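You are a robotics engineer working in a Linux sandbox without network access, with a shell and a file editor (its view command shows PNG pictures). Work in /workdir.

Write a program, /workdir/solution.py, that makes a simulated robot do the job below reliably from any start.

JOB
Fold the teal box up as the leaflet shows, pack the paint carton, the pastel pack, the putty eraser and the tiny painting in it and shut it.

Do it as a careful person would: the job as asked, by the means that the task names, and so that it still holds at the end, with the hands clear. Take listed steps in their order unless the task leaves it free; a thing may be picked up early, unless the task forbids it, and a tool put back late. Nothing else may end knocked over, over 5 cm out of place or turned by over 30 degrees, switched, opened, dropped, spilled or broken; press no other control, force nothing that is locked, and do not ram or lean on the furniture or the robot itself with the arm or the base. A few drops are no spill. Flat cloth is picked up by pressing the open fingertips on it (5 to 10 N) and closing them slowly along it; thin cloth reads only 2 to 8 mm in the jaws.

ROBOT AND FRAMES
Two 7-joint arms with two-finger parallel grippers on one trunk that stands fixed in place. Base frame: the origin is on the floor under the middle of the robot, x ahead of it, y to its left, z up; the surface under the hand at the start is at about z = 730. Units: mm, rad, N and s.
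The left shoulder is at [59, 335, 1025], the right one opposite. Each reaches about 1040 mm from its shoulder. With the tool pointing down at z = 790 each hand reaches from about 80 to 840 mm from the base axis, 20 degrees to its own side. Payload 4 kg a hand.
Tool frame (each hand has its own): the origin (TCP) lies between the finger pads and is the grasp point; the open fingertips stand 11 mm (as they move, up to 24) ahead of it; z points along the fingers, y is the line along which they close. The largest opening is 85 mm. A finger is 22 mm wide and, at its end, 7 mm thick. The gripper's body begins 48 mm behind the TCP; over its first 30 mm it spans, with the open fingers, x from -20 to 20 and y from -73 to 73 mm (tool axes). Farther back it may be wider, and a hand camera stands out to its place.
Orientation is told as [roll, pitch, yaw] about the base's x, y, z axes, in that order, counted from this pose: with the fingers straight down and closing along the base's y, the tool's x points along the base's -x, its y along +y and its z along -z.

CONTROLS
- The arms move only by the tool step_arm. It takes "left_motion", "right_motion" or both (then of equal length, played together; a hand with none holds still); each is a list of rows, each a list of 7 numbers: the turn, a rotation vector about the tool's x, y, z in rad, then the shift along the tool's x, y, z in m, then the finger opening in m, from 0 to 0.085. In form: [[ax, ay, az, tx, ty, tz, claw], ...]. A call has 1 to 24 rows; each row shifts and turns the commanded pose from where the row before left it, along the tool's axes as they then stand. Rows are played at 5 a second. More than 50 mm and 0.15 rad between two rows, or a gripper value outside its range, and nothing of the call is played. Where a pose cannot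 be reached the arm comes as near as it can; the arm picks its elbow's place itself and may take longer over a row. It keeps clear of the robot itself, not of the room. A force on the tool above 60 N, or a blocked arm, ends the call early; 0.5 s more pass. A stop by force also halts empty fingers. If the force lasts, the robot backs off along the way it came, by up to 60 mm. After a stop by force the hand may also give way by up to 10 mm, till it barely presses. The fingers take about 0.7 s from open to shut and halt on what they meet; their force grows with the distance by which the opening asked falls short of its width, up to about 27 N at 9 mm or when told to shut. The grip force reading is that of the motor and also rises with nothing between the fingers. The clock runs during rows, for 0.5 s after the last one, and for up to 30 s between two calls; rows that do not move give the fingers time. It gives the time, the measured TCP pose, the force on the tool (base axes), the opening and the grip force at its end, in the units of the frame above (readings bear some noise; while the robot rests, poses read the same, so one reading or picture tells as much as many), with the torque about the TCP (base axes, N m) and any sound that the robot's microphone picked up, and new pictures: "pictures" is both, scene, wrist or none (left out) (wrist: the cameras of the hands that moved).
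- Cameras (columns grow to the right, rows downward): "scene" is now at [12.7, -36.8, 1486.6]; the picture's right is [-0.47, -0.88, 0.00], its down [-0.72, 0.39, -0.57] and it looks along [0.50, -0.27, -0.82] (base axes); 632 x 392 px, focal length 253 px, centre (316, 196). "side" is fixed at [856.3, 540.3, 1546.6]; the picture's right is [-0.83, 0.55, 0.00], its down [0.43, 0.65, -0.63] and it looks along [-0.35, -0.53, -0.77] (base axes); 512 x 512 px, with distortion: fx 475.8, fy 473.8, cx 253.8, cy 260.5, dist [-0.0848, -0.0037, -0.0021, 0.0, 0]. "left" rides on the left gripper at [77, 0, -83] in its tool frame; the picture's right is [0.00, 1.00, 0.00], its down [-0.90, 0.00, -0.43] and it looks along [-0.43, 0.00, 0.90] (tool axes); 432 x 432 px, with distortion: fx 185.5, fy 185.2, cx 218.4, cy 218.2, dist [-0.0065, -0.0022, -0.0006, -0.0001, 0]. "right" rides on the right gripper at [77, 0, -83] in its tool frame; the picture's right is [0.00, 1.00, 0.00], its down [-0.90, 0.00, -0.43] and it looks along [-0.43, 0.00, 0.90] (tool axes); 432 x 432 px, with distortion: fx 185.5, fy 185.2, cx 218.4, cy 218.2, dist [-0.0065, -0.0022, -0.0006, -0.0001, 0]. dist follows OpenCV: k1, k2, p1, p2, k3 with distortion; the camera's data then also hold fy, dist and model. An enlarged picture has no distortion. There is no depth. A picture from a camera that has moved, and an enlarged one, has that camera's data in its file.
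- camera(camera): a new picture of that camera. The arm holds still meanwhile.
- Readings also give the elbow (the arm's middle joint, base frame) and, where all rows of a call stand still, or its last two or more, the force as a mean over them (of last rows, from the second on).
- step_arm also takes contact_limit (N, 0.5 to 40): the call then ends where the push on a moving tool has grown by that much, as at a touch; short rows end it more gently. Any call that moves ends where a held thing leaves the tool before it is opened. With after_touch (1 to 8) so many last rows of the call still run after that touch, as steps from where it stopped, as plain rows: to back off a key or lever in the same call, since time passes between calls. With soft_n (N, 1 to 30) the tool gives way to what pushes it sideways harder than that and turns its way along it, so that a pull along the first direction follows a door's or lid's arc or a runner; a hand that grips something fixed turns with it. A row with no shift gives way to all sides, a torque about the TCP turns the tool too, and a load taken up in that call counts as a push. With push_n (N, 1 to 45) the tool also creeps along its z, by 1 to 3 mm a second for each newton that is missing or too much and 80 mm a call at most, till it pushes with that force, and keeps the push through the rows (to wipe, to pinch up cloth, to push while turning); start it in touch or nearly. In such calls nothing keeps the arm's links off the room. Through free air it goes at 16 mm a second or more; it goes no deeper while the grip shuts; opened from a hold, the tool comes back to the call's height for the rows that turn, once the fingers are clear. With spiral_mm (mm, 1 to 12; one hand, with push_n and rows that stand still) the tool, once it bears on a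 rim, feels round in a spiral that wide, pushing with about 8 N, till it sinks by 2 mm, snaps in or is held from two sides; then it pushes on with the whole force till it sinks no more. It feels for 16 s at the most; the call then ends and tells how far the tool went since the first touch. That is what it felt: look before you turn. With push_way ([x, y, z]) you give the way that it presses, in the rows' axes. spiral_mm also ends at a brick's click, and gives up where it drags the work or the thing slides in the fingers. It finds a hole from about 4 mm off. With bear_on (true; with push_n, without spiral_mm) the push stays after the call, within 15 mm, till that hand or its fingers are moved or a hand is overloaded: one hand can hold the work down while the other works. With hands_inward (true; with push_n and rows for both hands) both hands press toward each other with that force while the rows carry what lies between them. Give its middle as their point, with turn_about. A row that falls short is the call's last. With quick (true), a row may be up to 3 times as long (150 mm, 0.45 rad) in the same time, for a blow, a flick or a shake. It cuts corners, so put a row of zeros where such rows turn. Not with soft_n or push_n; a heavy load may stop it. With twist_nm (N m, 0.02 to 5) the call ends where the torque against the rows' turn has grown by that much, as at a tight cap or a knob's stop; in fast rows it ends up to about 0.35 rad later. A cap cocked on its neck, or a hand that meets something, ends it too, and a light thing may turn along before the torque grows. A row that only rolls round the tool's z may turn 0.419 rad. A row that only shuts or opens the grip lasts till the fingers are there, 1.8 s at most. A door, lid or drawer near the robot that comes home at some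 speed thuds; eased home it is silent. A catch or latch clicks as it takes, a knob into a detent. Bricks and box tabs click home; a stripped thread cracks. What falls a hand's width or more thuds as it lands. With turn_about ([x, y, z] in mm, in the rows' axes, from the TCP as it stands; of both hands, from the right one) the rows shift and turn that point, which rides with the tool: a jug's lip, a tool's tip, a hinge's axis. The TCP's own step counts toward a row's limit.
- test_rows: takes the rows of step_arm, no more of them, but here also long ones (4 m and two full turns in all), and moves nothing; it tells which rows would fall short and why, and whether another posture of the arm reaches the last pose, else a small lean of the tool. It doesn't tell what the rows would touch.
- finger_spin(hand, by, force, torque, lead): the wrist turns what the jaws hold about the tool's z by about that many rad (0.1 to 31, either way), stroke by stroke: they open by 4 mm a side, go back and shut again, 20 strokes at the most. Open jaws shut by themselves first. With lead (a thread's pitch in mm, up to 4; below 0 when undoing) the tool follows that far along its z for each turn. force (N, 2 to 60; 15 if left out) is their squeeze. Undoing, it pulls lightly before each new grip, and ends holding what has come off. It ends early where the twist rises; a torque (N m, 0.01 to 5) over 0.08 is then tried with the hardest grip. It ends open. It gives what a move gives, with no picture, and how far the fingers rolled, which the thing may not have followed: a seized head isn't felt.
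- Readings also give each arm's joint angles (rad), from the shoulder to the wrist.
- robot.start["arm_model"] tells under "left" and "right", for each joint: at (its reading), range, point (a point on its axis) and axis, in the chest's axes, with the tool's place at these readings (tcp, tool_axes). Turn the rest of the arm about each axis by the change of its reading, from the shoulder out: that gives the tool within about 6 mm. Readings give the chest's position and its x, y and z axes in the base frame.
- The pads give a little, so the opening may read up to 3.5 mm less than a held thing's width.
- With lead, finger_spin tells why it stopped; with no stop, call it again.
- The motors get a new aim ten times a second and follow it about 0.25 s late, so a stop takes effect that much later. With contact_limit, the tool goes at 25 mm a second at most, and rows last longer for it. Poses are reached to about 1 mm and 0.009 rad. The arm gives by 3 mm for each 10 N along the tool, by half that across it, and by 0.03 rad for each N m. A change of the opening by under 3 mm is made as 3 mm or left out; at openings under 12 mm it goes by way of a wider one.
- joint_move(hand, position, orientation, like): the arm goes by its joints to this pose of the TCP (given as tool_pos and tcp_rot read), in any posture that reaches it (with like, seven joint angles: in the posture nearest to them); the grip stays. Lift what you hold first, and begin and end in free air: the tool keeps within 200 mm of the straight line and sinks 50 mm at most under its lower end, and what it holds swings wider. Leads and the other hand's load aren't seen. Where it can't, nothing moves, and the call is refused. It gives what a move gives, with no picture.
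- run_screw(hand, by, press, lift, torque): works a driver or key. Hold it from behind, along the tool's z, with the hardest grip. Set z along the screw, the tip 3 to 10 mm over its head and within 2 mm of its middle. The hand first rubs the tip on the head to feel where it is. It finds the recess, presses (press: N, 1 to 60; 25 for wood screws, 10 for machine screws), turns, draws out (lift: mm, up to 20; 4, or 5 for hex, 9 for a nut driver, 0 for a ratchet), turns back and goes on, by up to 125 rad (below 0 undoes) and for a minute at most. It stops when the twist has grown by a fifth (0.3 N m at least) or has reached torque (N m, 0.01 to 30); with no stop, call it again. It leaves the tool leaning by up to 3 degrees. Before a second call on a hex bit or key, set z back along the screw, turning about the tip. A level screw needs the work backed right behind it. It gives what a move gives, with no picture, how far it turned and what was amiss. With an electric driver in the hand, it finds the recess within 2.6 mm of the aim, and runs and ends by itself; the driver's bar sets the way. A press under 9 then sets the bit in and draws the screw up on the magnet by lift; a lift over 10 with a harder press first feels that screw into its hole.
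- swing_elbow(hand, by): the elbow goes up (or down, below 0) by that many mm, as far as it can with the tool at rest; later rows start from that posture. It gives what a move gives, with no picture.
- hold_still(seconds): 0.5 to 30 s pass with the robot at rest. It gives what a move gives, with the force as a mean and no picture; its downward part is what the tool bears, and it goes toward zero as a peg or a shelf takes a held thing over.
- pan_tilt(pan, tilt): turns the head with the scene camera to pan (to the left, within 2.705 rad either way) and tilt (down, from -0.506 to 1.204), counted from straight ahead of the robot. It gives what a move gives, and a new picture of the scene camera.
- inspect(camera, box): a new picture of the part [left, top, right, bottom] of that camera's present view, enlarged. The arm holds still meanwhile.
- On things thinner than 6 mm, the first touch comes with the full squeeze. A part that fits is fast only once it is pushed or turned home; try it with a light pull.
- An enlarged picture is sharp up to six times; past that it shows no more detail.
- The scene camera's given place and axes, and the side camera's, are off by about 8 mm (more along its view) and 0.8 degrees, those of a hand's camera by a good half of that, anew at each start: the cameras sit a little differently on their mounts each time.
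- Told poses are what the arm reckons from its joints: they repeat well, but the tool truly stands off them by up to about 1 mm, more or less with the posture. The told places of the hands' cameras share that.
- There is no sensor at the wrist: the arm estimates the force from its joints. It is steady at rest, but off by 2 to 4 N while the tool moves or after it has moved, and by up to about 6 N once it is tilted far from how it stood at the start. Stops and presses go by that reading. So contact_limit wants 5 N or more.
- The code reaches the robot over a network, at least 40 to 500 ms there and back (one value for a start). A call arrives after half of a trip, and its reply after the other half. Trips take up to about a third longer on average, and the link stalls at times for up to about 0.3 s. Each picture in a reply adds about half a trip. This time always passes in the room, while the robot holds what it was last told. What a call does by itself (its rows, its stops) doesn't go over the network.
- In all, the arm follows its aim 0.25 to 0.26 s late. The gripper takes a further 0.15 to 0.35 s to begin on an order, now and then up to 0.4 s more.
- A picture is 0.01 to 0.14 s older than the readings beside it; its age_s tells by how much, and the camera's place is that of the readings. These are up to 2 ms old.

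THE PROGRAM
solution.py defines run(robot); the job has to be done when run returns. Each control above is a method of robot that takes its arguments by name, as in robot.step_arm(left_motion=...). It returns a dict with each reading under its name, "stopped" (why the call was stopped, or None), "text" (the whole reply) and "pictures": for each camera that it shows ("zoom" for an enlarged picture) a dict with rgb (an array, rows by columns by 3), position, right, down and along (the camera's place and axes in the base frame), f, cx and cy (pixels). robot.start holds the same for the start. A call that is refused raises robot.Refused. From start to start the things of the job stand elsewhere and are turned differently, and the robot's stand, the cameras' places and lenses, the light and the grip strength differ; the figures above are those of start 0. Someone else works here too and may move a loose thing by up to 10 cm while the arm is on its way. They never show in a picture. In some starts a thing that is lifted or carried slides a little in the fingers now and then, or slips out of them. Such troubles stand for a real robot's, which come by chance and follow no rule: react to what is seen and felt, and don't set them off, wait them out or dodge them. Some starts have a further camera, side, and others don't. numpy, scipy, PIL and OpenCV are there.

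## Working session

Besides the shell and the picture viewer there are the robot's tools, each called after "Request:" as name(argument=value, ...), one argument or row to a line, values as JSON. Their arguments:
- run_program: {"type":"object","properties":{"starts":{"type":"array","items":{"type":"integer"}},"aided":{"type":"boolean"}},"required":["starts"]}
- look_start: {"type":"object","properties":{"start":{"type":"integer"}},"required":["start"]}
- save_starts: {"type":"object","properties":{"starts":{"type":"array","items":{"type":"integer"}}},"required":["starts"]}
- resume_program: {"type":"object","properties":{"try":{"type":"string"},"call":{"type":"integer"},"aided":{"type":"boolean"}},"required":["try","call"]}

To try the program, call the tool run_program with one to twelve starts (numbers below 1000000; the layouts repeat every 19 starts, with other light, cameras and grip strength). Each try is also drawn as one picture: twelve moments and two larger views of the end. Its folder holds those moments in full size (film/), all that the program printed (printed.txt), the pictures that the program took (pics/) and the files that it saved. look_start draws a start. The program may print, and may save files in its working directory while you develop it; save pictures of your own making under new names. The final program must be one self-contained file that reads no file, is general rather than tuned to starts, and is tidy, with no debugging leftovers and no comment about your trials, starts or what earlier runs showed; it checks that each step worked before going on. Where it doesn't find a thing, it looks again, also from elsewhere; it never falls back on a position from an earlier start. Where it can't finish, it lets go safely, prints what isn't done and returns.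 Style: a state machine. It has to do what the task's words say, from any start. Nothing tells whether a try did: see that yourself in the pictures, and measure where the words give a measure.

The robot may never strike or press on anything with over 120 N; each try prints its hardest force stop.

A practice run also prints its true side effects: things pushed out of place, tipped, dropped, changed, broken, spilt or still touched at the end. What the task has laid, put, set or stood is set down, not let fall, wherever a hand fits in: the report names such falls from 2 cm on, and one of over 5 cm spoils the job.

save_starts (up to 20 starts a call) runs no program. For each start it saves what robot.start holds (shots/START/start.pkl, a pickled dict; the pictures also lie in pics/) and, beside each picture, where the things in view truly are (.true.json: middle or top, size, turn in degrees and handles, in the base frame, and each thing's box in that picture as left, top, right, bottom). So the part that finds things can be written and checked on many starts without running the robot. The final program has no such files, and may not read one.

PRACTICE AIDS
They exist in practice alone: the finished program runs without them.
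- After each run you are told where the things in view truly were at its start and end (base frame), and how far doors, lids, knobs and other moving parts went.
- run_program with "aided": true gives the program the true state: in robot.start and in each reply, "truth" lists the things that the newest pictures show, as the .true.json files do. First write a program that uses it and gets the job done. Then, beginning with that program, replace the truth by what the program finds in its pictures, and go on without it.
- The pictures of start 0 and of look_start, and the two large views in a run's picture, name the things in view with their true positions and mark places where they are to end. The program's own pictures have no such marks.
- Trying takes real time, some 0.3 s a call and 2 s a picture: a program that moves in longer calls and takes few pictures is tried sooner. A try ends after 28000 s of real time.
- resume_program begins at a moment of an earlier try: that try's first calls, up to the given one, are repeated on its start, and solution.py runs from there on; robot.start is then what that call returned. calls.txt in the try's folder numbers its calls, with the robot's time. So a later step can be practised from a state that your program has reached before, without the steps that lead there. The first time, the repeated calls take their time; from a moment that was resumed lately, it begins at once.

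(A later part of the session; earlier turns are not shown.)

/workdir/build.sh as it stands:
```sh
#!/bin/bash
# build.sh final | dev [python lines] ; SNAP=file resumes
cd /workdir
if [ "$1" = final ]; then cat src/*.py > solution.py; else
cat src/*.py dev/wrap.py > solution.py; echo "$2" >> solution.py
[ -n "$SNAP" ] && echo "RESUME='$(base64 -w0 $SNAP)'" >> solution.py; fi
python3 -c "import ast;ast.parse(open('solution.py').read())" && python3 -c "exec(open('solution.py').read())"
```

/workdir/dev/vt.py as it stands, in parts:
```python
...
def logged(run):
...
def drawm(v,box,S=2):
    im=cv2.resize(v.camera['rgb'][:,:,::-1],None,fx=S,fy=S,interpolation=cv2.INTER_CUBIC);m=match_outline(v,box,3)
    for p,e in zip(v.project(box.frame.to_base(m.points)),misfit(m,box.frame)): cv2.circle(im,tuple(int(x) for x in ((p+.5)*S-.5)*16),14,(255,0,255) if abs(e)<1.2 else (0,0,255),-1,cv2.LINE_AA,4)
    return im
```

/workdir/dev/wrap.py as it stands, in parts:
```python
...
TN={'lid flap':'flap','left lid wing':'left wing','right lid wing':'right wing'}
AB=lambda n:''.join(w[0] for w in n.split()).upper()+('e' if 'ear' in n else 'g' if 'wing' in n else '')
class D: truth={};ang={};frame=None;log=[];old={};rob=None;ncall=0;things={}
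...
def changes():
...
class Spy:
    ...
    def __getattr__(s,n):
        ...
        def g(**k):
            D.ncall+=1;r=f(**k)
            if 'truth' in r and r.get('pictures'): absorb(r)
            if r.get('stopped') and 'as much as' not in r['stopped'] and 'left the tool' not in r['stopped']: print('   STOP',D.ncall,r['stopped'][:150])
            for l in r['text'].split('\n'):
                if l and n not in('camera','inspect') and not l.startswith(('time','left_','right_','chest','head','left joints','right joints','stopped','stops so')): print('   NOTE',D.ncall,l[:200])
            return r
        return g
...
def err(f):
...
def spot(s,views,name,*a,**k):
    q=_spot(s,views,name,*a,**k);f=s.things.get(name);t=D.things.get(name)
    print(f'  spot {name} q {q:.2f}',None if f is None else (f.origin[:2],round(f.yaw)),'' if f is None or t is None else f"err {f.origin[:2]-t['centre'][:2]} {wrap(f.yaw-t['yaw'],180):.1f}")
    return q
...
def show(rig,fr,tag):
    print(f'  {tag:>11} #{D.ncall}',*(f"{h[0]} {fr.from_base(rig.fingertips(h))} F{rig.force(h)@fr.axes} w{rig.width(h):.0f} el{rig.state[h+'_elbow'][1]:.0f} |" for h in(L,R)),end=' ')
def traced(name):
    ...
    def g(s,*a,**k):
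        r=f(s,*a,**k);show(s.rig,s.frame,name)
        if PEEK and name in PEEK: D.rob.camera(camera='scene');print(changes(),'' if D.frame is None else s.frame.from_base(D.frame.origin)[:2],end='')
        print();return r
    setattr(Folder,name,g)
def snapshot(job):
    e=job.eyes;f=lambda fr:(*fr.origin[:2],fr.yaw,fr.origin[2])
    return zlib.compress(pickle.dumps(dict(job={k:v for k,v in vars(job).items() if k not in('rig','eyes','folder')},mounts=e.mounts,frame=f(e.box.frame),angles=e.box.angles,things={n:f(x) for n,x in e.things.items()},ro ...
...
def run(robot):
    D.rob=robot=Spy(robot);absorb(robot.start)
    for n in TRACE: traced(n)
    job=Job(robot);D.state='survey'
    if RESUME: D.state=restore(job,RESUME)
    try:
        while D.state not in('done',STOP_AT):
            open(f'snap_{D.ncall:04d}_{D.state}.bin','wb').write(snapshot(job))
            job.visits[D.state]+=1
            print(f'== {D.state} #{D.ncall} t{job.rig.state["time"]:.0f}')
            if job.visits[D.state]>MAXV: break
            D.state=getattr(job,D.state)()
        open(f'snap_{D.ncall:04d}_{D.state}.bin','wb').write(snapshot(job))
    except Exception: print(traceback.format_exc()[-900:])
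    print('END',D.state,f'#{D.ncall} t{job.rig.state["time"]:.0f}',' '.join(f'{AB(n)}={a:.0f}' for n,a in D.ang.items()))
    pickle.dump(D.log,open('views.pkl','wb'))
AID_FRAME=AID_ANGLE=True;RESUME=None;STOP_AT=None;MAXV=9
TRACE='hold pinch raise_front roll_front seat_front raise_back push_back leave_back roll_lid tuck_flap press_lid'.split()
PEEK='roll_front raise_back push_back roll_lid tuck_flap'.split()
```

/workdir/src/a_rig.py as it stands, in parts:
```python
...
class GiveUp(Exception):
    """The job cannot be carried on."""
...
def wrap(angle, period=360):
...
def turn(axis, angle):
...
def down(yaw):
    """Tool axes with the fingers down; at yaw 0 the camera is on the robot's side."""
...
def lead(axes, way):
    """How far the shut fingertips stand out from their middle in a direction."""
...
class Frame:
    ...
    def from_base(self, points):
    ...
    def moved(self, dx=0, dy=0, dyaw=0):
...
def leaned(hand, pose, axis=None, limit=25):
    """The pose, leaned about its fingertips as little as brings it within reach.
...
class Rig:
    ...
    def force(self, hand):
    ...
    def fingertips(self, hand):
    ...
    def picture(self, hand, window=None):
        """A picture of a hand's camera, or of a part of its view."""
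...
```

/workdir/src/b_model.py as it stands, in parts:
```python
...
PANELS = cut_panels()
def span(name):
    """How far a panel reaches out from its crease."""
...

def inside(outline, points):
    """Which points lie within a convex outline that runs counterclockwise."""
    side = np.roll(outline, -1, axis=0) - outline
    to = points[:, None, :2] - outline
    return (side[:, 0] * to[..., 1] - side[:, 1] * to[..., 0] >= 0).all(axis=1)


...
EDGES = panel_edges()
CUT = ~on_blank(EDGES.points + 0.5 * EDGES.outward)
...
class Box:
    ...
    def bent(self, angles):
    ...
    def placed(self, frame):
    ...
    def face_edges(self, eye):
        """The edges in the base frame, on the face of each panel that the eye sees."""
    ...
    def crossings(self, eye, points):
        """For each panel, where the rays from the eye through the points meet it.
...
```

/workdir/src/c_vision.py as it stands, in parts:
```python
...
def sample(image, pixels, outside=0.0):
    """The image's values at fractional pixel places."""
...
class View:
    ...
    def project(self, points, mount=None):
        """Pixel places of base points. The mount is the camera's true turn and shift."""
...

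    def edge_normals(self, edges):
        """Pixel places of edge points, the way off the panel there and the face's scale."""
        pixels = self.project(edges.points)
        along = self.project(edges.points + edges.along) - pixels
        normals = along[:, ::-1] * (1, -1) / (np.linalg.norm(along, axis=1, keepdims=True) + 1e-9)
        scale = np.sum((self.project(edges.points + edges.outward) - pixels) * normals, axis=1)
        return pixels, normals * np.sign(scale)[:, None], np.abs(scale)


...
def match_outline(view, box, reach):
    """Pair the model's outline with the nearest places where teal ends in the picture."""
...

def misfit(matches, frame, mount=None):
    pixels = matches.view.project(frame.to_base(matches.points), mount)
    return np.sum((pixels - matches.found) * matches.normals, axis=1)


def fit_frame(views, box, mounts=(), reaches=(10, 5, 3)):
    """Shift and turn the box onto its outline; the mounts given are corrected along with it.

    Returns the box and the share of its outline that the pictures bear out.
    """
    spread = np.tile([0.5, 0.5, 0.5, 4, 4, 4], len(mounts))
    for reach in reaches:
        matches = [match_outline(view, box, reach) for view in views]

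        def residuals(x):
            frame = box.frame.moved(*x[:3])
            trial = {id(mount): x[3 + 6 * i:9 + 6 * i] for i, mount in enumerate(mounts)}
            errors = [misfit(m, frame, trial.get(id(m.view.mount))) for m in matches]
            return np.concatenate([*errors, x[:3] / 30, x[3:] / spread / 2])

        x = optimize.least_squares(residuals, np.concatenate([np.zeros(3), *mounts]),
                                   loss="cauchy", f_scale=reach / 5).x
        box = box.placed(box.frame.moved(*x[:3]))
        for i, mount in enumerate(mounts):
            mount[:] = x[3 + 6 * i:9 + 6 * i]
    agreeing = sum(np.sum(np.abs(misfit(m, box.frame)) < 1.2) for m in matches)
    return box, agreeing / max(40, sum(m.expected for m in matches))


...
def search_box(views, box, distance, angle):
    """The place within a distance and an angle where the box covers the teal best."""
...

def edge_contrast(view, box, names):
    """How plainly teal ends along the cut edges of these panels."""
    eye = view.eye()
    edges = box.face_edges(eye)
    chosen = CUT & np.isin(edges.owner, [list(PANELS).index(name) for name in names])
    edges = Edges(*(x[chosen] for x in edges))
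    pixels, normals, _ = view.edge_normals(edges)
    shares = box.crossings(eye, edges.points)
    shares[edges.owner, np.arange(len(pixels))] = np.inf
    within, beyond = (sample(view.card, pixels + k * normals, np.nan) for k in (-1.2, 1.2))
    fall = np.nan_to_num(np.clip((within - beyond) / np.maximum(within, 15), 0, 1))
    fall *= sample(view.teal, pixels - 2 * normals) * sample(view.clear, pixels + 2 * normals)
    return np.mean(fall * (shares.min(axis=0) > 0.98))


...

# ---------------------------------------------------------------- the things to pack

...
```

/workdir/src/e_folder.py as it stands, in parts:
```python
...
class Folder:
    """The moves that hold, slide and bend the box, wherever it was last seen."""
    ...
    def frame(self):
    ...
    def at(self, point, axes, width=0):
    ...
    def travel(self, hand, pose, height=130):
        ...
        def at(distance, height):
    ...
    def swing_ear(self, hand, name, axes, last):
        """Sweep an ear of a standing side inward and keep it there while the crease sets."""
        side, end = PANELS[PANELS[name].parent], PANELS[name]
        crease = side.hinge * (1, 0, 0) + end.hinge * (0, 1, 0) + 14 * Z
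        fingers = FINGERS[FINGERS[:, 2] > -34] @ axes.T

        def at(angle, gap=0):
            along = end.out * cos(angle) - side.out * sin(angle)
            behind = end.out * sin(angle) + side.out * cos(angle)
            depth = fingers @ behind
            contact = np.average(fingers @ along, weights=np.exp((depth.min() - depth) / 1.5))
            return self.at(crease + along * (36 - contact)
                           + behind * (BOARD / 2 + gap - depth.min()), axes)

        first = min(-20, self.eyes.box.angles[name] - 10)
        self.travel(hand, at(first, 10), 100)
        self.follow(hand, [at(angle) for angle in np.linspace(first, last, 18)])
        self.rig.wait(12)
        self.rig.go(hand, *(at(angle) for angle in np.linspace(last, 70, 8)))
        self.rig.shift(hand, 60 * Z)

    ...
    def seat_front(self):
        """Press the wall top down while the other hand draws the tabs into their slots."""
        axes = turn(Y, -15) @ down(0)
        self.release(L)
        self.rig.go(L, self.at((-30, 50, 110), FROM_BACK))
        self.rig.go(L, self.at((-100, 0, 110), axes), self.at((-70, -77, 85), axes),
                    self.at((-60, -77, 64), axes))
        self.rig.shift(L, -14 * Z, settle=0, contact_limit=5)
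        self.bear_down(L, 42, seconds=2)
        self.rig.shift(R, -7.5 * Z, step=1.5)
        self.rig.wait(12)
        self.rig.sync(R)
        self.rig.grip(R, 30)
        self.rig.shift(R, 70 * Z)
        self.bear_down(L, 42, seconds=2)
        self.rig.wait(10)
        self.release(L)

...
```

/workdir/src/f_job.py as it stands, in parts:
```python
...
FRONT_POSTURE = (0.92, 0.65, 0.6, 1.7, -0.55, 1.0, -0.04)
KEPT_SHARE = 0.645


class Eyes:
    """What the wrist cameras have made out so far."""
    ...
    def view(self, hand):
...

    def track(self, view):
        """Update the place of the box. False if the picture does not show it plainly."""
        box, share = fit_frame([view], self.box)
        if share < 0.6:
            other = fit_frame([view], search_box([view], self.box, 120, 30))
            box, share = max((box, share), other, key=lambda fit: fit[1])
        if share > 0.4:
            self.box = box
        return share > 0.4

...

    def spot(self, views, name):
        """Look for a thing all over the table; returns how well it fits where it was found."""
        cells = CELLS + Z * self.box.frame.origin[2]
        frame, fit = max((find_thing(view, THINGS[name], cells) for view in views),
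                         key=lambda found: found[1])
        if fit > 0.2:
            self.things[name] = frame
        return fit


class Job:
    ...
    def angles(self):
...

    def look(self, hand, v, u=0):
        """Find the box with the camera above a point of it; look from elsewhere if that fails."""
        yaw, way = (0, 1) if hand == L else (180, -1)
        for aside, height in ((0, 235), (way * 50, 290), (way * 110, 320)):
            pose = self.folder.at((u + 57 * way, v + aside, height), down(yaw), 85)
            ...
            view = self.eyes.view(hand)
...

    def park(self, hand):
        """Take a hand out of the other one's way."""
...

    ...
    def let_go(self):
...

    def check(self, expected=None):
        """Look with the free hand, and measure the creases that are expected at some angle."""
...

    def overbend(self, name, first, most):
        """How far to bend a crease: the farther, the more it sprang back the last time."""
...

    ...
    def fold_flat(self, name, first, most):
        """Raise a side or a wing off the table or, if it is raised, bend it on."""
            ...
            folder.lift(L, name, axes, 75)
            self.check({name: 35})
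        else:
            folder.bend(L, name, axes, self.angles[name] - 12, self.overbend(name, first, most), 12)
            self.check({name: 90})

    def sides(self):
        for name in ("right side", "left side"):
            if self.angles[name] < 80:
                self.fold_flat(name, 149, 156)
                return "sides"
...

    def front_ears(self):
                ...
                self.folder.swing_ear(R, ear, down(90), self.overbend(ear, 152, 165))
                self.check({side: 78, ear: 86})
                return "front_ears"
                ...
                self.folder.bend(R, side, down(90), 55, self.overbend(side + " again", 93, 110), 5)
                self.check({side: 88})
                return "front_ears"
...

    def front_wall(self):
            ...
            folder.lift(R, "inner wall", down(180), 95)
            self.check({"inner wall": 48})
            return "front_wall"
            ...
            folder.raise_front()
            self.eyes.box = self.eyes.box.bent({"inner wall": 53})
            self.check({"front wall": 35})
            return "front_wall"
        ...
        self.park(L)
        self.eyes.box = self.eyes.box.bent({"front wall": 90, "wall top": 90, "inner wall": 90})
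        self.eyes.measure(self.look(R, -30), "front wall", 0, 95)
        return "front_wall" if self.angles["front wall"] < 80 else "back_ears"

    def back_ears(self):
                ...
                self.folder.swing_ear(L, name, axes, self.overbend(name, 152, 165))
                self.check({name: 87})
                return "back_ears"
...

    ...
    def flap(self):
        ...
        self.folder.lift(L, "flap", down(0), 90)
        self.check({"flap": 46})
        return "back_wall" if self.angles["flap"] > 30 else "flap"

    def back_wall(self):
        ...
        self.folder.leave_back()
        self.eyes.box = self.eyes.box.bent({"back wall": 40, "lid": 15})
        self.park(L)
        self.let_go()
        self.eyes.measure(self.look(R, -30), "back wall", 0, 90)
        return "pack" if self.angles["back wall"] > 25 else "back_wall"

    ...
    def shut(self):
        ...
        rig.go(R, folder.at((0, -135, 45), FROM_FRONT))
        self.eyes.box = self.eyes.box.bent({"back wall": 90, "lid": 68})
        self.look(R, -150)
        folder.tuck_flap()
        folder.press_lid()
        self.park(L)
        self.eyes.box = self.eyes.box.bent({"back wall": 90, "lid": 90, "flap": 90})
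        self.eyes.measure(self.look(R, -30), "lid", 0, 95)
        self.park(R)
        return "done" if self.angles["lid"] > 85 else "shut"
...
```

View /tmp/o.png

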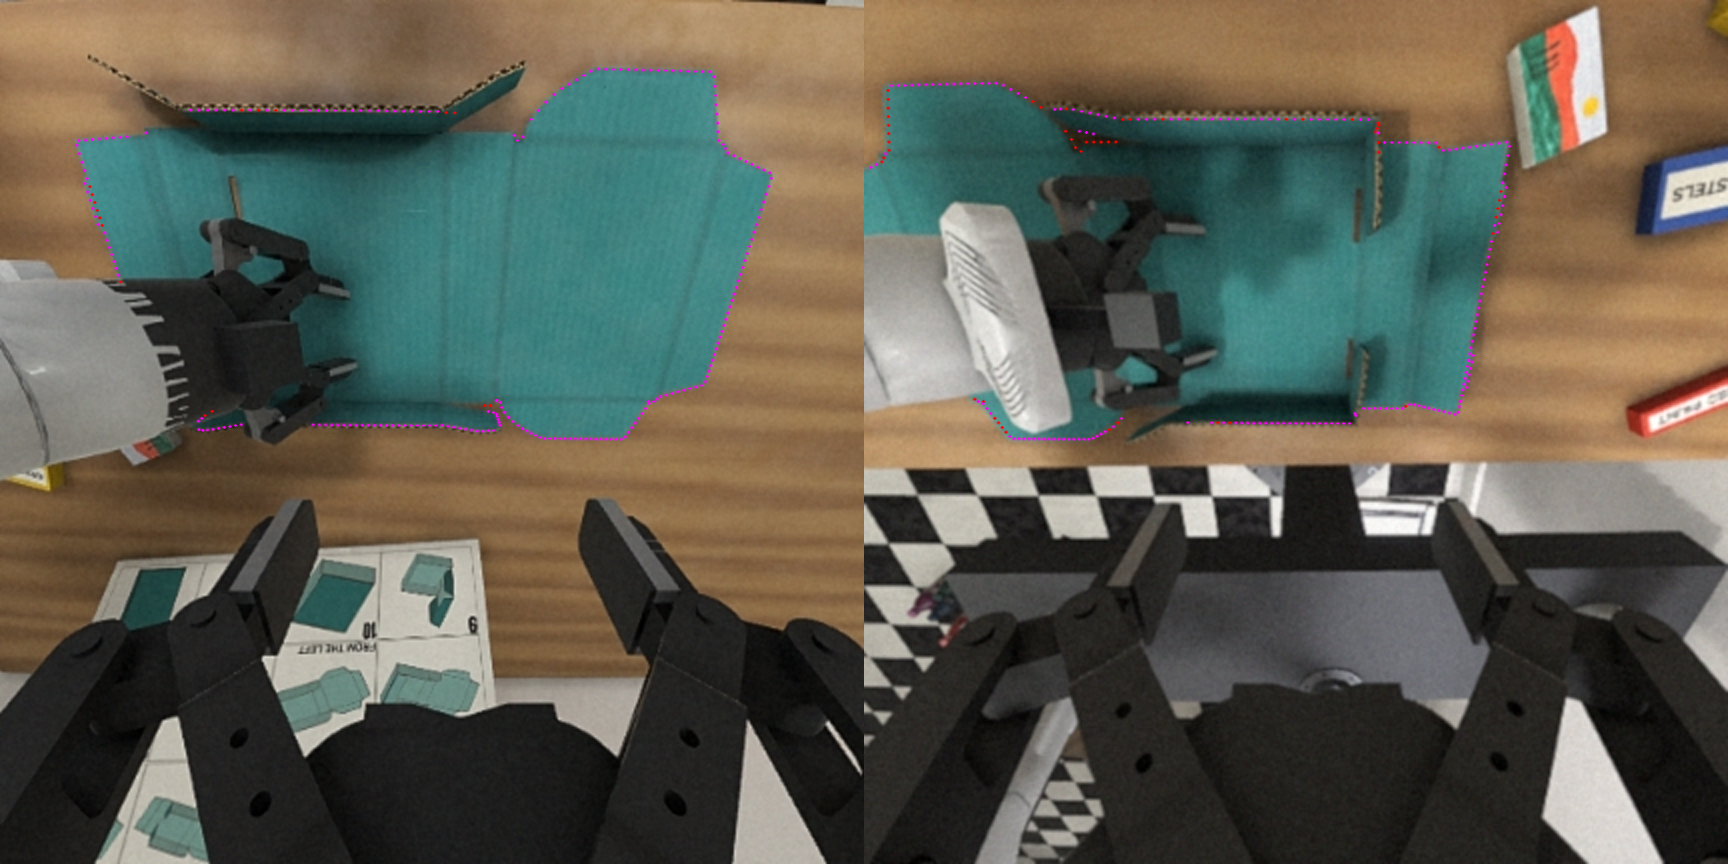

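```bash
cd /workdir; python3 - <<'E'
s=open('src/b_model.py').read()
s=s.replace('''def inside(outline, points):''','''def family(names):
    """The numbers of these panels and of all that hang on them."""
    names = set(names)
    for name, panel in PANELS.items():
        if panel.parent in names:
            names.add(name)
    return [number for number, name in enumerate(PANELS) if name in names]


def inside(outline, points):''')
open('src/b_model.py','w').write(s)
s=open('src/c_vision.py').read()
a=s.index('    def edge_normals');b=s.index('def misfit')
s=s[:a]+'''    def edges_in_sight(self, box, owners):
        """Where the teal of these panels should end in the picture: at the outline or at a cut.

        Returns the points, their pixel places and the way off the panel in the picture.
        """
        eye = self.eye()
        chosen = np.isin(EDGES.owner, owners)
        points, along, outward, owner = (x[chosen] for x in box.face_edges(eye))
        pixels = self.project(points)
        along = self.project(points + along) - pixels
        normals = along[:, ::-1] * (1, -1) / (np.linalg.norm(along, axis=1, keepdims=True) + 1e-9)
        scale = np.sum((self.project(points + outward) - pixels) * normals, axis=1)
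        normals *= np.sign(scale)[:, None]
        shares = box.crossings(eye, points)
        shares[owner, np.arange(len(points))] = np.inf
        beyond = points + outward * (3 / np.maximum(np.abs(scale), 0.1))[:, None]
        outline = np.isinf(box.crossings(eye, beyond)).all(axis=0)
        cut = CUT[chosen] & (np.sum(outward * (eye - points), axis=1) > 0.3 * (eye - points)[:, 2])
        seen = ((outline | cut) & (shares.min(axis=0) > 0.98) & (np.abs(scale) > 0.05)
                & (np.linalg.norm(along, axis=1) > 0.15)
                & (sample(self.clear, pixels + 3 * normals) > 0.99)
                & (sample(self.clear, pixels - 3 * normals) > 0.99))
        return points[seen], pixels[seen], normals[seen]


Matches = namedtuple("Matches", "view points normals found expected")


def match_edges(view, box, reach, owners):
    """Pair the model's edges with the nearest places where teal ends in the picture."""
    points, pixels, normals = view.edges_in_sight(box, owners)
    offsets = np.arange(-reach - 3, reach + 3.01, 0.5)
    lines = pixels[:, None] + offsets[:, None] * normals[:, None]
    fall = -ndimage.gaussian_filter1d(sample(view.card, lines, np.nan), 1.5, axis=1, order=1)
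    teal = sample(view.teal, lines)
    fall = np.nan_to_num(fall)[:, 5:-5]
    score = (fall * teal[:, :-10] * (1 - teal[:, 10:] * 0.5))[:, 1:-1]
    best = score.argmax(axis=1) + 1
    row = np.arange(len(best))
    before, peak, after = (fall[row, best + i] for i in (-1, 0, 1))
    fine = np.clip((after - before) / (2 * np.maximum(2 * peak - before - after, 1e-3)), -1, 1)
    found = pixels + (offsets[best + 5] + 0.5 * fine)[:, None] * normals
    good = score.max(axis=1, initial=0) > 2
    uncovered = sample(np.maximum(view.teal, view.wood), pixels - 2 * normals) > 0.5
    return Matches(view, box.frame.from_base(points[good]), normals[good], found[good],
                   int(np.sum(uncovered | good)))


'''+s[b:]
s=s.replace('''def fit_frame(views, box, mounts=(), reaches=(10, 5, 3)):
    """Shift and turn the box onto its outline; the mounts given are corrected along with it.

    Returns the box and the share of its outline that the pictures bear out.
    """
''','''def fit_frame(views, box, mounts=(), unknown=(), reaches=(10, 5, 3)):
    """Shift and turn the box onto its edges; the mounts given are corrected along with it.

    Panels at an unknown angle are left out. Returns the box and the share of
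    its edges that the pictures bear out.
    """
    owners = np.setdiff1d(EDGES.owner, family(unknown))
''')
s=s.replace('match_outline(view, box, reach) for','match_edges(view, box, reach, owners) for')
s=s.replace("[0.5, 0.5, 0.5, 4, 4, 4]","[0.5, 0.5, 0.5, 5, 5, 5]")
a=s.index('def edge_contrast');b=s.index('# ---------------------------------------------------------------- the things')
s=s[:a]+'''def edge_evidence(view, box, owners):
    """Counts for the edges of these panels that the picture shows, against those it lacks."""
    _, pixels, normals = view.edges_in_sight(box, owners)
    within, beyond = (sample(view.card, pixels + k * normals) for k in (-1.2, 1.2))
    fall = np.clip((within - beyond) / np.maximum(within, 15), 0, 1)
    return np.sum(fall * sample(view.teal, pixels - 2 * normals) - 0.15)


def measure_crease(view, box, name, low, high):
    """The angle of a crease, within limits, that the picture shows best."""
    def evidence(angle):
        return edge_evidence(view, box.bent({name: angle}), family([name]))

    best = max(np.arange(low, high + 1, 2.0), key=evidence)
    return max(best + np.arange(-1.5, 2, 0.5), key=evidence)


'''+s[b:]
open('src/c_vision.py','w').write(s)
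s=open('dev/vt.py').read()
s=s.replace('m=match_outline(v,box,3)','m=match_edges(v,box,3,range(17))');open('dev/vt.py','w').write(s)
E
cat > /tmp/t2.py <<'E'
exec(open('/workdir/dev/vt.py').read())
V={d['call']:d for d in logged('042_start38')}
M={57:['right side'],66:['right side','right front ear','right back ear'],89:['left side'],98:['left side','left front ear','left back ear'],119:['right side','right front ear'],128:['right side'],137:['left side','left front ear'],146:['left side'],160:['inner wall'],177:['inner wall'],296:['inner wall']}
for c,d in V.items():
    if c>177 and c!=296: continue
    v=d['view'];un=M.get(c,[]);t=time.time()
    b,sh=fit_frame([v],d['box'].placed(d['tbox'].frame.moved(4,-4,1)),unknown=un);T=d['tbox'].frame;msg=''
    for n in un:
        a=measure_crease(v,b,n,-40 if 'ear' in n else 0,115);b=b.bent({n:a});msg+=f' {n} {a}/{d["tang"][n]:.0f}'
    print(c,f'{sh:.2f}',T.from_base(b.frame.origin),f'{b.frame.yaw-T.yaw:.1f}',msg,f'{time.time()-t:.1f}s')
E
python3 /tmp/t2.py
```

```text
40 0.94 [-0.48 -0.22  0.  ] 0.3  0.0s
45 0.94 [-0.52 -0.42  0.  ] 0.3  0.0s
57 0.96 [-0.66 -0.66  0.  ] 0.3  right side 30.5/30 0.2s
66 0.98 [-0.74 -0.6   0.  ] 0.3  right side 85.5/86 right front ear -9.5/-10 right back ear -10.0/-10 0.5s
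73 0.95 [-0.34 -0.31  0.  ] 0.2  0.0s
80 0.95 [-0.38 -0.47  0.  ] 0.5  0.0s
89 0.93 [-0.07 -0.93  0.  ] 0.4  left side 36.5/38 0.2s
98 0.93 [-0.7  -1.01  0.  ] 0.4  left side 90.5/91 left front ear 22.5/-27 left back ear -27.0/-27 0.5s
105 0.90 [ 0.18 -1.32  0.  ] 0.5  0.0s
110 0.90 [ 0.28 -1.67  0.  ] 0.5  0.0s
119 0.86 [-0.18 -1.42  0.  ] 0.6  right side 76.0/77 right front ear 85.0/85 0.3s
128 0.88 [-0.09 -1.55  0.  ] 0.5  right side 86.0/86 0.2s
137 0.90 [ 0.19 -1.28  0.  ] 0.4  left side 81.0/82 left front ear 85.5/84 0.3s
146 0.90 [-0.42 -1.25  0.  ] 0.2  left side 92.0/91 0.2s
160 0.86 [ 0.06 -1.03  0.  ] 0.5  inner wall 41.5/-0 0.2s
177 0.88 [ 0.24 -1.23  0.  ] 0.4  inner wall 60.0/-0 0.2s
296 0.86 [ 0.13 -1.58  0.  ] 0.5  inner wall 66.0/-0 0.2s
```

```bash
cd /workdir; python3 - <<'E'
s=open('src/f_job.py').read()
a=s.index('    def track(self, view)');b=s.index('    def spot(')
s=s[:a]+'''    def assume(self, angles):
        self.box = self.box.bent(angles)

    def track(self, view, unknown=()):
        """Update the place of the box. False if the picture does not show it plainly."""
        box, share = fit_frame([view], self.box, unknown=unknown)
        if share < 0.7:
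            other = fit_frame([view], search_box([view], self.box, 120, 30), unknown=unknown)
            box, share = max((box, share), other, key=lambda fit: fit[1])
        if share > 0.55:
            self.box = box
        return share > 0.55

    def measure(self, view, name, low, high):
        self.assume({name: measure_crease(view, self.box, name, low, high)})

'''+s[b:]
a=s.index('    def look(self, hand');b=s.index('    def park(')
s=s[:a]+'''    def look(self, hand, v, creases=None, u=0):
        """Find the box from above a point of it, and measure creases within the limits given."""
        creases = creases or {}
        yaw, way = (0, 1) if hand == L else (180, -1)
        for aside, height in ((0, 235), (50, 290), (110, 320)):
            pose = self.folder.at((u + 57 * way, v + aside * way, height), down(yaw), 85)
            self.folder.travel(hand, leaned(hand, pose), 180)
            view = self.eyes.view(hand)
            if self.eyes.track(view, creases):
                for name, limits in creases.items():
                    self.eyes.measure(view, name, *limits)
                return view
        raise GiveUp("the box cannot be made out")

'''+s[b:]
a=s.index('    def check(self');b=s.index('    def overbend')
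s=s[:a]+'''    def check(self, creases=None):
        """Look at the box with the hand that does not hold it."""
        holder, (_, v) = self.holding
        if holder == R:
            self.look(L, v + 80, creases)
        else:
            self.look(R, v - 50, creases)

'''+s[b:]
s=s.replace('''            self.check({name: 35})''','''            self.check({name: (0, 70)})''')
s=s.replace('''            self.check({name: 90})
''','''            ears = [key for key, other in PANELS.items() if other.parent == name]
            self.check({name: (0, 115), **dict.fromkeys(ears, (-40, 0))})
''')
s=s.replace("self.fold_flat(name, 149, 156)","self.fold_flat(name, 147, 156)").replace('''            if self.angles[name] < 80:
                self.fold_flat''','''            if self.angles[name] < 78:
                self.fold_flat''')
s=s.replace("self.check({side: 78, ear: 86})","self.eyes.assume({ear: 86})\n                self.check({side: (50, 110), ear: (-40, 120)})").replace("self.check({side: 88})","self.check({side: (50, 110)})")
s=s.replace('self.check({"inner wall": 48})','self.check({"inner wall": (0, 100)})')
s=s.replace('''            self.eyes.box = self.eyes.box.bent({"inner wall": 53})
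            self.check({"front wall": 35})''','''            self.eyes.assume({"inner wall": 53})
            self.check({"front wall": (0, 70)})''')
s=s.replace('''        self.eyes.box = self.eyes.box.bent({"front wall": 90, "wall top": 90, "inner wall": 90})
        self.eyes.measure(self.look(R, -30), "front wall", 0, 95)
''','''        self.eyes.assume(dict.fromkeys(FRONT, 90))
        self.look(R, 0, {"front wall": (0, 95)})
''')
s=s.replace("KEPT_SHARE = 0.645\n",'KEPT_SHARE = 0.645\nFRONT = ("left side", "right side", "left front ear", "right front ear",\n         "front wall", "wall top", "inner wall")\n')
s=s.replace("self.check({name: 87})","self.check({name: (-40, 120)})").replace('self.check({"flap": 46})','self.check({"flap": (0, 90)})')
s=s.replace('''        self.eyes.box = self.eyes.box.bent({"back wall": 40, "lid": 15})
        self.park(L)
        self.let_go()
        self.eyes.measure(self.look(R, -30), "back wall", 0, 90)
''','''        self.eyes.assume({"back wall": 40, "lid": 15})
        self.park(L)
        self.let_go()
        self.look(R, 0, {"back wall": (0, 90), "lid": (0, 60)})
''')
s=s.replace('''        self.eyes.box = self.eyes.box.bent({"back wall": 90, "lid": 68})
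        self.look(R, -150)
''','''        self.eyes.assume({"back wall": 90, "lid": 68})
        self.look(R, -150, {"lid": (40, 90)})
''')
s=s.replace('''        self.eyes.box = self.eyes.box.bent({"back wall": 90, "lid": 90, "flap": 90})
        self.eyes.measure(self.look(R, -30), "lid", 0, 95)
''','''        self.eyes.assume({"back wall": 90, "lid": 90, "flap": 90})
        self.look(R, 0, {"lid": (0, 95)})
''')
open('src/f_job.py','w').write(s)
s=open('src/e_folder.py').read()
s=s.replace("first = min(-20, self.eyes.box.angles[name] - 10)","first = min(-25, self.eyes.box.angles[name] - 10)")
open('src/e_folder.py','w').write(s)
s=open('dev/wrap.py').read()
a=s.index('def track(');b=s.index('def spot(')
s=s[:a]+'''def track(s,v,unknown=()):
    f0=s.box.frame;ok=_track(s,v,unknown);f=s.box.frame
    print(f'\\n  #{D.ncall} {"" if ok else "FAIL "}sh {fit_frame([v],s.box,unknown=unknown,reaches=(3,))[1]:.2f} mv {f0.from_base(f.origin)[:2]} {err(f)} | {changes()} |',end='')
    return ok
def measure(s,v,name,*a,**k):
    _measure(s,v,name,*a,**k);fresh='teal box '+{b:a for a,b in TN.items()}.get(name,name) in D.truth
    print(f' {AB(name)} {s.box.angles[name]:.0f}/{D.ang.get(name,0):.0f}{"" if fresh else "?"}',end='')
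'''+s[b:]
s=s.replace("print(f'== {D.state}","print(f'\\n== {D.state}").replace("""t{job.rig.state["time"]:.0f}')
            if""","""t{job.rig.state["time"]:.0f}',end='')
            if""").replace("print(f'  spot {name}","print(f'\\n  spot {name}").replace("""wrap(f.yaw-t['yaw'],180):.1f}")""","""wrap(f.yaw-t['yaw'],180):.1f}",end='')""")
s=s.replace("print(f'  {tag:>11}","print(f'\\n  {tag:>11}").replace("        print();return r","        return r").replace("print('   STOP'","print('\\n   STOP'").replace("print('   NOTE'","print('\\n   NOTE'").replace("print('END'","print('\\nEND'")
s=s.replace("""AB=lambda n:''.join(w[0] for w in n.split()).upper()+('e' if 'ear' in n else 'g' if 'wing' in n else '')""","""AB=lambda n:{'lid':'LID','flap':'FL'}.get(n) or ''.join(w[0] for w in n.split()).upper()+('g' if 'wing' in n else '')""")
s=s.replace("TRACE='hold pinch","TRACE='pinch")
s=s.replace("print(traceback.format_exc()[-900:])","print('\\n'+'\\n'.join(l for l in traceback.format_exc().split('\\n') if '^^' not in l)[-700:])")
open('dev/wrap.py','w').write(s)
E
SNAP=runs/042_start38/snap_0146_front_wall.bin ./build.sh dev; sed -n 1,3p runs/042_start38/calls.txt; grep -n " 39[01]\." runs/042_start38/calls.txt
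```

```text
1 1.1 s step_arm
2 5.7 s joint_move
3 18.8 s joint_move
145:145 390.6 s step_arm
146:146 390.8 s camera
```

Request:
resume_program(
  try="042_start38",
  call=146,
  aided=true,
)

```text
start 38: the program ran to its end; ended at 495 s after 49 calls; force stops 0; side effects: set box front is still touched; set box inner is still touched; picture: runs/043_start38/film.png
truly, at the start (base frame, mm): teal box middle [501.0, 105.0, 731.0], turned -13.0 degrees; paint carton middle [368.0, -324.0, 740.0], turned 117.0 degrees; teal box inside top [501.0, 107.0, 733.0], turned -13.0 degrees; pastel pack middle [537.0, -263.0, 739.0], turned 101.0 degrees; putty eraser middle [642.0, -262.0, 738.0], turned -108.0 degrees; tiny painting middle [593.0, -140.0, 738.0], turned -158.0 degrees; teal box front wall middle [478.0, 2.0, 731.0], turned to -0.0 degrees (shut 90.0, open 0.0); teal box left side middle [378.0, 132.0, 731.0], turned to 0.0 degrees (shut 90.0, open 0.0); teal box wall top middle [472.0, -25.0, 731.0], turned to -0.0 degrees (shut 90.0, open 0.0); teal box left front ear middle [355.0, 28.0, 731.0], turned to -0.0 degrees (shut 90.0, open 0.0); teal box inner wall middle [466.0, -51.0, 731.0], turned to 0.0 degrees (shut 90.0, open 0.0); teal box back wall middle [524.0, 208.0, 731.0], turned to -0.0 degrees (shut 90.0, open 0.0); teal box right side middle [624.0, 78.0, 731.0], turned to 0.0 degrees (shut 90.0, open 0.0); teal box left back ear middle [401.0, 235.0, 731.0], turned to 0.0 degrees (shut 90.0, open 0.0); teal box right front ear middle [600.0, -27.0, 731.0], turned to -0.0 degrees (shut 90.0, open 0.0); teal box right back ear middle [646.0, 181.0, 731.0], turned to 0.0 degrees (shut 90.0, open 0.0)
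truly, at the end (base frame, mm): teal box middle [465.0, 67.0, 732.0], turned 0.0 degrees; paint carton middle [368.0, -324.0, 740.0], turned 117.0 degrees; teal box inside top [465.0, 69.0, 733.0], turned 0.0 degrees; pastel pack middle [537.0, -263.0, 739.0], turned 101.0 degrees; putty eraser middle [642.0, -262.0, 738.0], turned -108.0 degrees; tiny painting middle [593.0, -140.0, 738.0], turned -158.0 degrees; teal box right front ear middle [539.0, -11.0, 757.0], turned to 90.0 degrees (shut 90.0, open 0.0); teal box inner wall middle [465.0, -8.0, 759.0], turned to 119.7 degrees (shut 90.0, open 0.0); teal box front wall middle [465.0, -14.0, 756.0], turned to 90.5 degrees (shut 90.0, open 0.0); teal box wall top middle [465.0, -11.0, 781.0], turned to 59.8 degrees (shut 90.0, open 0.0); teal box left front ear middle [392.0, -11.0, 757.0], turned to 90.0 degrees (shut 90.0, open 0.0); teal box left side middle [363.0, 67.0, 756.0], turned to 87.9 degrees (shut 90.0, open 0.0); teal box right side middle [568.0, 67.0, 756.0], turned to 87.9 degrees (shut 90.0, open 0.0); teal box left back ear middle [351.0, 169.0, 755.0], turned to -26.8 degrees (shut 90.0, open 0.0); teal box back wall middle [465.0, 173.0, 732.0], turned to -0.1 degrees (shut 90.0, open 0.0); teal box right back ear middle [572.0, 172.0, 755.0], turned to -9.9 degrees (shut 90.0, open 0.0)
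truly, parts that move: teal box front wall turns from 90 (shut) to 0 (open) degrees: -0 at the start, -0.2 to 90.6 on the way, 90.5 at the end; teal box left side turns from 90 (shut) to 0 (open) degrees: 0 at the start, 0 to 152.3 on the way, 87.9 at the end; teal box wall top turns from 90 (shut) to 0 (open) degrees: -0 at the start, -0 to 59.8 on the way, 59.8 at the end; teal box left front ear turns from 90 (shut) to 0 (open) degrees: -0 at the start, -50.9 to 142.4 on the way, 90 at the end; teal box inner wall turns from 90 (shut) to 0 (open) degrees: 0 at the start, 0 to 127.4 on the way, 119.7 at the end; teal box back wall turns from 90 (shut) to 0 (open) degrees: -0 at the start, -0.1 to 0.5 on the way, -0.1 at the end; teal box right side turns from 90 (shut) to 0 (open) degrees: 0 at the start, 0 to 144.4 on the way, 87.9 at the end; teal box left back ear turns from 90 (shut) to 0 (open) degrees: 0 at the start, -50.8 to 0.2 on the way, -26.8 at the end

== front_wall #146 t391
  #160 sh 0.91 mv [0.9 2.4] err [ 0.1 -1.1] 0.4 | LS=91 LFE=84 RS=86 LBE=-27 RFE=85 RBE=-10 | IW 4/-0?
== front_wall #160 t417
  #173 sh 0.91 mv [0.4 1.2] err [ 0.1 -0.9] 0.5 |  | IW 42/-0?
== front_wall #173 t442
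        pinch #178 l [-2.6 49.5  9. ] F[-1.8  2.9 39. ] w86 el476 | r [   0.7 -135.9   12.2] F[ 4.2 -0.5  3.3] w3 el-92 | 
  raise_front #181 l [-2.8 49.2  8.8] F[-1.6  2.3 39. ] w86 el476 | r [  -0.2 -103.7  122.4] F[ 1.6  1.1 -0.8] w50 el-31 | 
  #183 sh 0.80 mv [ 0.  -1.1] err [ 0.5 -1.4] 0.5 | FW=27 LS=88 | FW 22/27
== front_wall #183 t463
   roll_front #190 l [-2.9 50.   8.7] F[-1.6  2.2 39.4] w86 el476 | r [ 44.3 -76.   15. ] F[4.  4.9 4.1] w12 el-53 | FW=91 WT=52 LFE=90 IW=123 RFE=90 [-0.5  1. ]
   NOTE 195 left hand out of reach, approached as far as the arm can: row 16 (row 16: the arm would meet the other arm; short by 10.0 mm and 0.0 rad)

Traceback (most recent call last):
  File "solution.py", line 1545, in run
    D.state=getattr(job,D.state)()
  File "solution.py", line 1341, in front_wall
    folder.seat_front()
  File "solution.py", line 1522, in g
    r=f(s,*a,**k);show(s.rig,s.frame,name)
  File "solution.py", line 1041, in seat_front
    self.rig.go(L, self.at((-100, 0, 110), axes), self.at((-70, -77, 85), axes),
  File "solution.py", line 228, in go
    return self.play({hand: poses}, **options)
  File "solution.py", line 224, in play
    raise Jam(stopped or "a pose is out of reach")
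<run_path>.Jam: a pose is out of reach


END front_wall #195 t495 FW=91 LS=88 WT=52 LFE=90 IW=123 BW=0 RS=87 LBE=-27 RFE=90 RBE=-10 LWg=0 FL=0 LID=-0 RWg=0
```

```bash
cd /workdir; python3 - <<'E'
s=open('src/e_folder.py').read()
s=s.replace("axes = turn(Y, -15) @ down(0)","axes = turn(Y, -24) @ down(0)")
open('src/e_folder.py','w').write(s)
s=open('dev/wrap.py').read()
s=s.replace("def snapshot(job):",'''_lift=Folder.lift
def lift(s,hand,name,axes,angle):
    play=s.rig.play;out=PANELS[name].out;h=PANELS[name].hinge;log=[]
    def spy(*a,**k):
        r=play(*a,**k);t=s.frame.from_base(s.rig.fingertips(hand));F=s.rig.force(hand)@s.frame.axes
        log.append(f'({(t-h)@out-span(name)-lead(axes,-out):.1f},{t[2]:.1f} F{F@out:.0f},{F[2]:.0f})');return r
    s.rig.play=spy
    try: _lift(s,hand,name,axes,angle)
    finally: del s.rig.play
    if LIFTLOG: print('\\n   lift',*log[1:-1],end='')
Folder.lift=lift;LIFTLOG=True
def snapshot(job):''')
open('dev/wrap.py','w').write(s)
E
SNAP=runs/042_start38/snap_0146_front_wall.bin ./build.sh dev
```

```text
(no output)
```

Request:
resume_program(
  try="042_start38",
  call=146,
  aided=true,
)

```text
start 38: the program ran to its end; ended at 526 s after 62 calls; force stops 1, the hardest at 60 N; side effects: set box front is still touched; set box roll is still touched; set box inner is still touched; picture: runs/044_start38/film.png
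truly, at the start (base frame, mm): teal box middle [501.0, 105.0, 731.0], turned -13.0 degrees; paint carton middle [368.0, -324.0, 740.0], turned 117.0 degrees; teal box inside top [501.0, 107.0, 733.0], turned -13.0 degrees; pastel pack middle [537.0, -263.0, 739.0], turned 101.0 degrees; putty eraser middle [642.0, -262.0, 738.0], turned -108.0 degrees; tiny painting middle [593.0, -140.0, 738.0], turned -158.0 degrees; teal box front wall middle [478.0, 2.0, 731.0], turned to -0.0 degrees (shut 90.0, open 0.0); teal box left side middle [378.0, 132.0, 731.0], turned to 0.0 degrees (shut 90.0, open 0.0); teal box wall top middle [472.0, -25.0, 731.0], turned to -0.0 degrees (shut 90.0, open 0.0); teal box left front ear middle [355.0, 28.0, 731.0], turned to -0.0 degrees (shut 90.0, open 0.0); teal box inner wall middle [466.0, -51.0, 731.0], turned to 0.0 degrees (shut 90.0, open 0.0); teal box back wall middle [524.0, 208.0, 731.0], turned to -0.0 degrees (shut 90.0, open 0.0); teal box right side middle [624.0, 78.0, 731.0], turned to 0.0 degrees (shut 90.0, open 0.0); teal box left back ear middle [401.0, 235.0, 731.0], turned to 0.0 degrees (shut 90.0, open 0.0); teal box right front ear middle [600.0, -27.0, 731.0], turned to -0.0 degrees (shut 90.0, open 0.0); teal box right back ear middle [646.0, 181.0, 731.0], turned to 0.0 degrees (shut 90.0, open 0.0)
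truly, at the end (base frame, mm): teal box middle [464.0, 67.0, 732.0], turned -1.0 degrees; paint carton middle [368.0, -324.0, 740.0], turned 117.0 degrees; teal box inside top [464.0, 69.0, 733.0], turned -1.0 degrees; pastel pack middle [537.0, -263.0, 739.0], turned 101.0 degrees; putty eraser middle [642.0, -262.0, 738.0], turned -108.0 degrees; tiny painting middle [593.0, -140.0, 738.0], turned -158.0 degrees; teal box right front ear middle [536.0, -12.0, 757.0], turned to 90.0 degrees (shut 90.0, open 0.0); teal box inner wall middle [463.0, -8.0, 759.0], turned to 118.6 degrees (shut 90.0, open 0.0); teal box front wall middle [463.0, -14.0, 756.0], turned to 90.5 degrees (shut 90.0, open 0.0); teal box wall top middle [463.0, -11.0, 781.0], turned to 60.9 degrees (shut 90.0, open 0.0); teal box left front ear middle [390.0, -10.0, 757.0], turned to 90.0 degrees (shut 90.0, open 0.0); teal box right side middle [566.0, 66.0, 756.0], turned to 88.0 degrees (shut 90.0, open 0.0); teal box left side middle [362.0, 69.0, 756.0], turned to 88.0 degrees (shut 90.0, open 0.0); teal box right back ear middle [573.0, 170.0, 755.0], turned to -9.8 degrees (shut 90.0, open 0.0); teal box back wall middle [466.0, 173.0, 732.0], turned to -0.0 degrees (shut 90.0, open 0.0); teal box left back ear middle [351.0, 171.0, 755.0], turned to -26.8 degrees (shut 90.0, open 0.0)
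truly, parts that move: teal box front wall turns from 90 (shut) to 0 (open) degrees: -0 at the start, -0.2 to 90.7 on the way, 90.5 at the end; teal box left side turns from 90 (shut) to 0 (open) degrees: 0 at the start, 0 to 91.2 on the way, 88 at the end; teal box wall top turns from 90 (shut) to 0 (open) degrees: -0 at the start, -0.1 to 60.9 on the way, 60.9 at the end; teal box left front ear turns from 90 (shut) to 0 (open) degrees: -0 at the start, -0 to 90 on the way, 90 at the end; teal box inner wall turns from 90 (shut) to 0 (open) degrees: 0 at the start, 0 to 127.2 on the way, 118.6 at the end; teal box back wall turns from 90 (shut) to 0 (open) degrees: -0 at the start, -0.1 to 2.7 on the way, -0 at the end; teal box right side turns from 90 (shut) to 0 (open) degrees: 0 at the start, 0 to 88 on the way, 88 at the end; teal box left back ear turns from 90 (shut) to 0 (open) degrees: 0 at the start, -26.9 to 0 on the way, -26.8 at the end

== front_wall #146 t391
   lift (5.6,0.4 F-1,-1) (-3.4,1.6 F1,2) (-5.9,2.4 F5,6) (-8.6,2.7 F7,14) (-10.7,2.8 F11,19) (-11.7,2.6 F13,25) (-11.8,2.6 F16,30) (-11.9,2.5 F17,34) (-12.0,2.5 F18,39) (-12.1,2.4 F18,43) (-60.1,19.4 F1,-0)
  #163 sh 0.91 mv [0.2 0.6] err [-0.2 -1.2] 0.6 | LS=91 LFE=84 RS=86 LBE=-27 RFE=85 RBE=-10 | IW 4/-0?
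== front_wall #163 t421
   lift (6.7,0.4 F-2,0) (-2.5,0.2 F5,0) (-3.3,0.5 F9,2) (-3.8,0.3 F14,4) (-4.3,0.2 F16,4) (-55.6,45.9 F3,17)
  #175 sh 0.92 mv [0.6 1.3] err [ 0.3 -1.4] 0.5 |  | IW 38/-0?
== front_wall #175 t444
        pinch #180 l [-2.8 50.1  8.7] F[-1.9  1.3 41.6] w86 el476 | r [   1.5 -135.5   13.2] F[3.7 1.1 2. ] w3 el-93 | 
  raise_front #183 l [-3.  49.8  8.7] F[-1.7  0.9 41.5] w86 el476 | r [   0.2 -104.6  121.7] F[-1.   1.3 -0.7] w50 el-33 | 
  #185 sh 0.83 mv [-0.4 -0.7] err [ 0.1 -1.5] 0.5 | FW=26 LS=88 WT=2 | FW 16/26
== front_wall #185 t467
        pinch #190 l [-2.5 50.5  8.8] F[-1.6  0.5 41.5] w86 el476 | r [   0.6 -134.1   13. ] F[2.6 3.6 0.4] w3 el-96 | 
  raise_front #193 l [-2.9 50.3  9.1] F[-1.5 -0.3 39.9] w86 el476 | r [  -0.1 -104.3  121.8] F[ 0.2  1.5 -0.1] w50 el-31 | 
  #195 sh 0.84 mv [ 0.4 -0.4] err [ 0.7 -1.7] 0.7 | FW=28 | FW 20/28
== front_wall #195 t492
   roll_front #203 l [-3.4 50.5  9.1] F[-1.4 -0.7 39.7] w86 el476 | r [ 46.1 -75.9  14.8] F[3.  3.6 6.3] w12 el-55 | FW=91 WT=54 LFE=90 IW=124 RFE=90 [-0.5  1.5]
   STOP 208 stopped in row 19 (left hand): the force on the tool passed its limit at 60 N (the readings are from after the stop); the commanded pose is now the me

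attr(job,D.state)()
  File "solution.py", line 1341, in front_wall
    folder.seat_front()
  File "solution.py", line 1522, in g
    r=f(s,*a,**k);show(s.rig,s.frame,name)
  File "solution.py", line 1041, in seat_front
    self.rig.go(L, self.at((-100, 0, 110), axes), self.at((-70, -77, 85), axes),
                self.at((-60, -77, 64), axes))
  File "solution.py", line 228, in go
    return self.play({hand: poses}, **options)
  File "solution.py", line 224, in play
    raise Jam(stopped or "a pose is out of reach")
<run_path>.Jam: stopped in row 19 (left hand): the force on the tool passed its limit at 60 N (the readings are from after the stop); the commanded pose is now the measured one


END front_wall #208 t526 FW=91 LS=88 WT=54 LFE=90 IW=124 BW=0 RS=88 LBE=-27 RFE=90 RBE=-10 LWg=0 FL=0 LID=-0 RWg=0
```

```bash
cd /workdir; ls runs/044_start38/film; tail -5 runs/044_start38/calls.txt
```

```text
00_391s.png
01_414s.png
02_414s.png
03_439s.png
04_462s.png
05_462s.png
06_487s.png
07_487s.png
08_513s.png
09_516s.png
10_516s.png
11_526s.png
204 515.9 s camera
205 517.8 s step_arm
206 519.0 s step_arm
207 520.9 s step_arm
208 525.5 s step_arm
```

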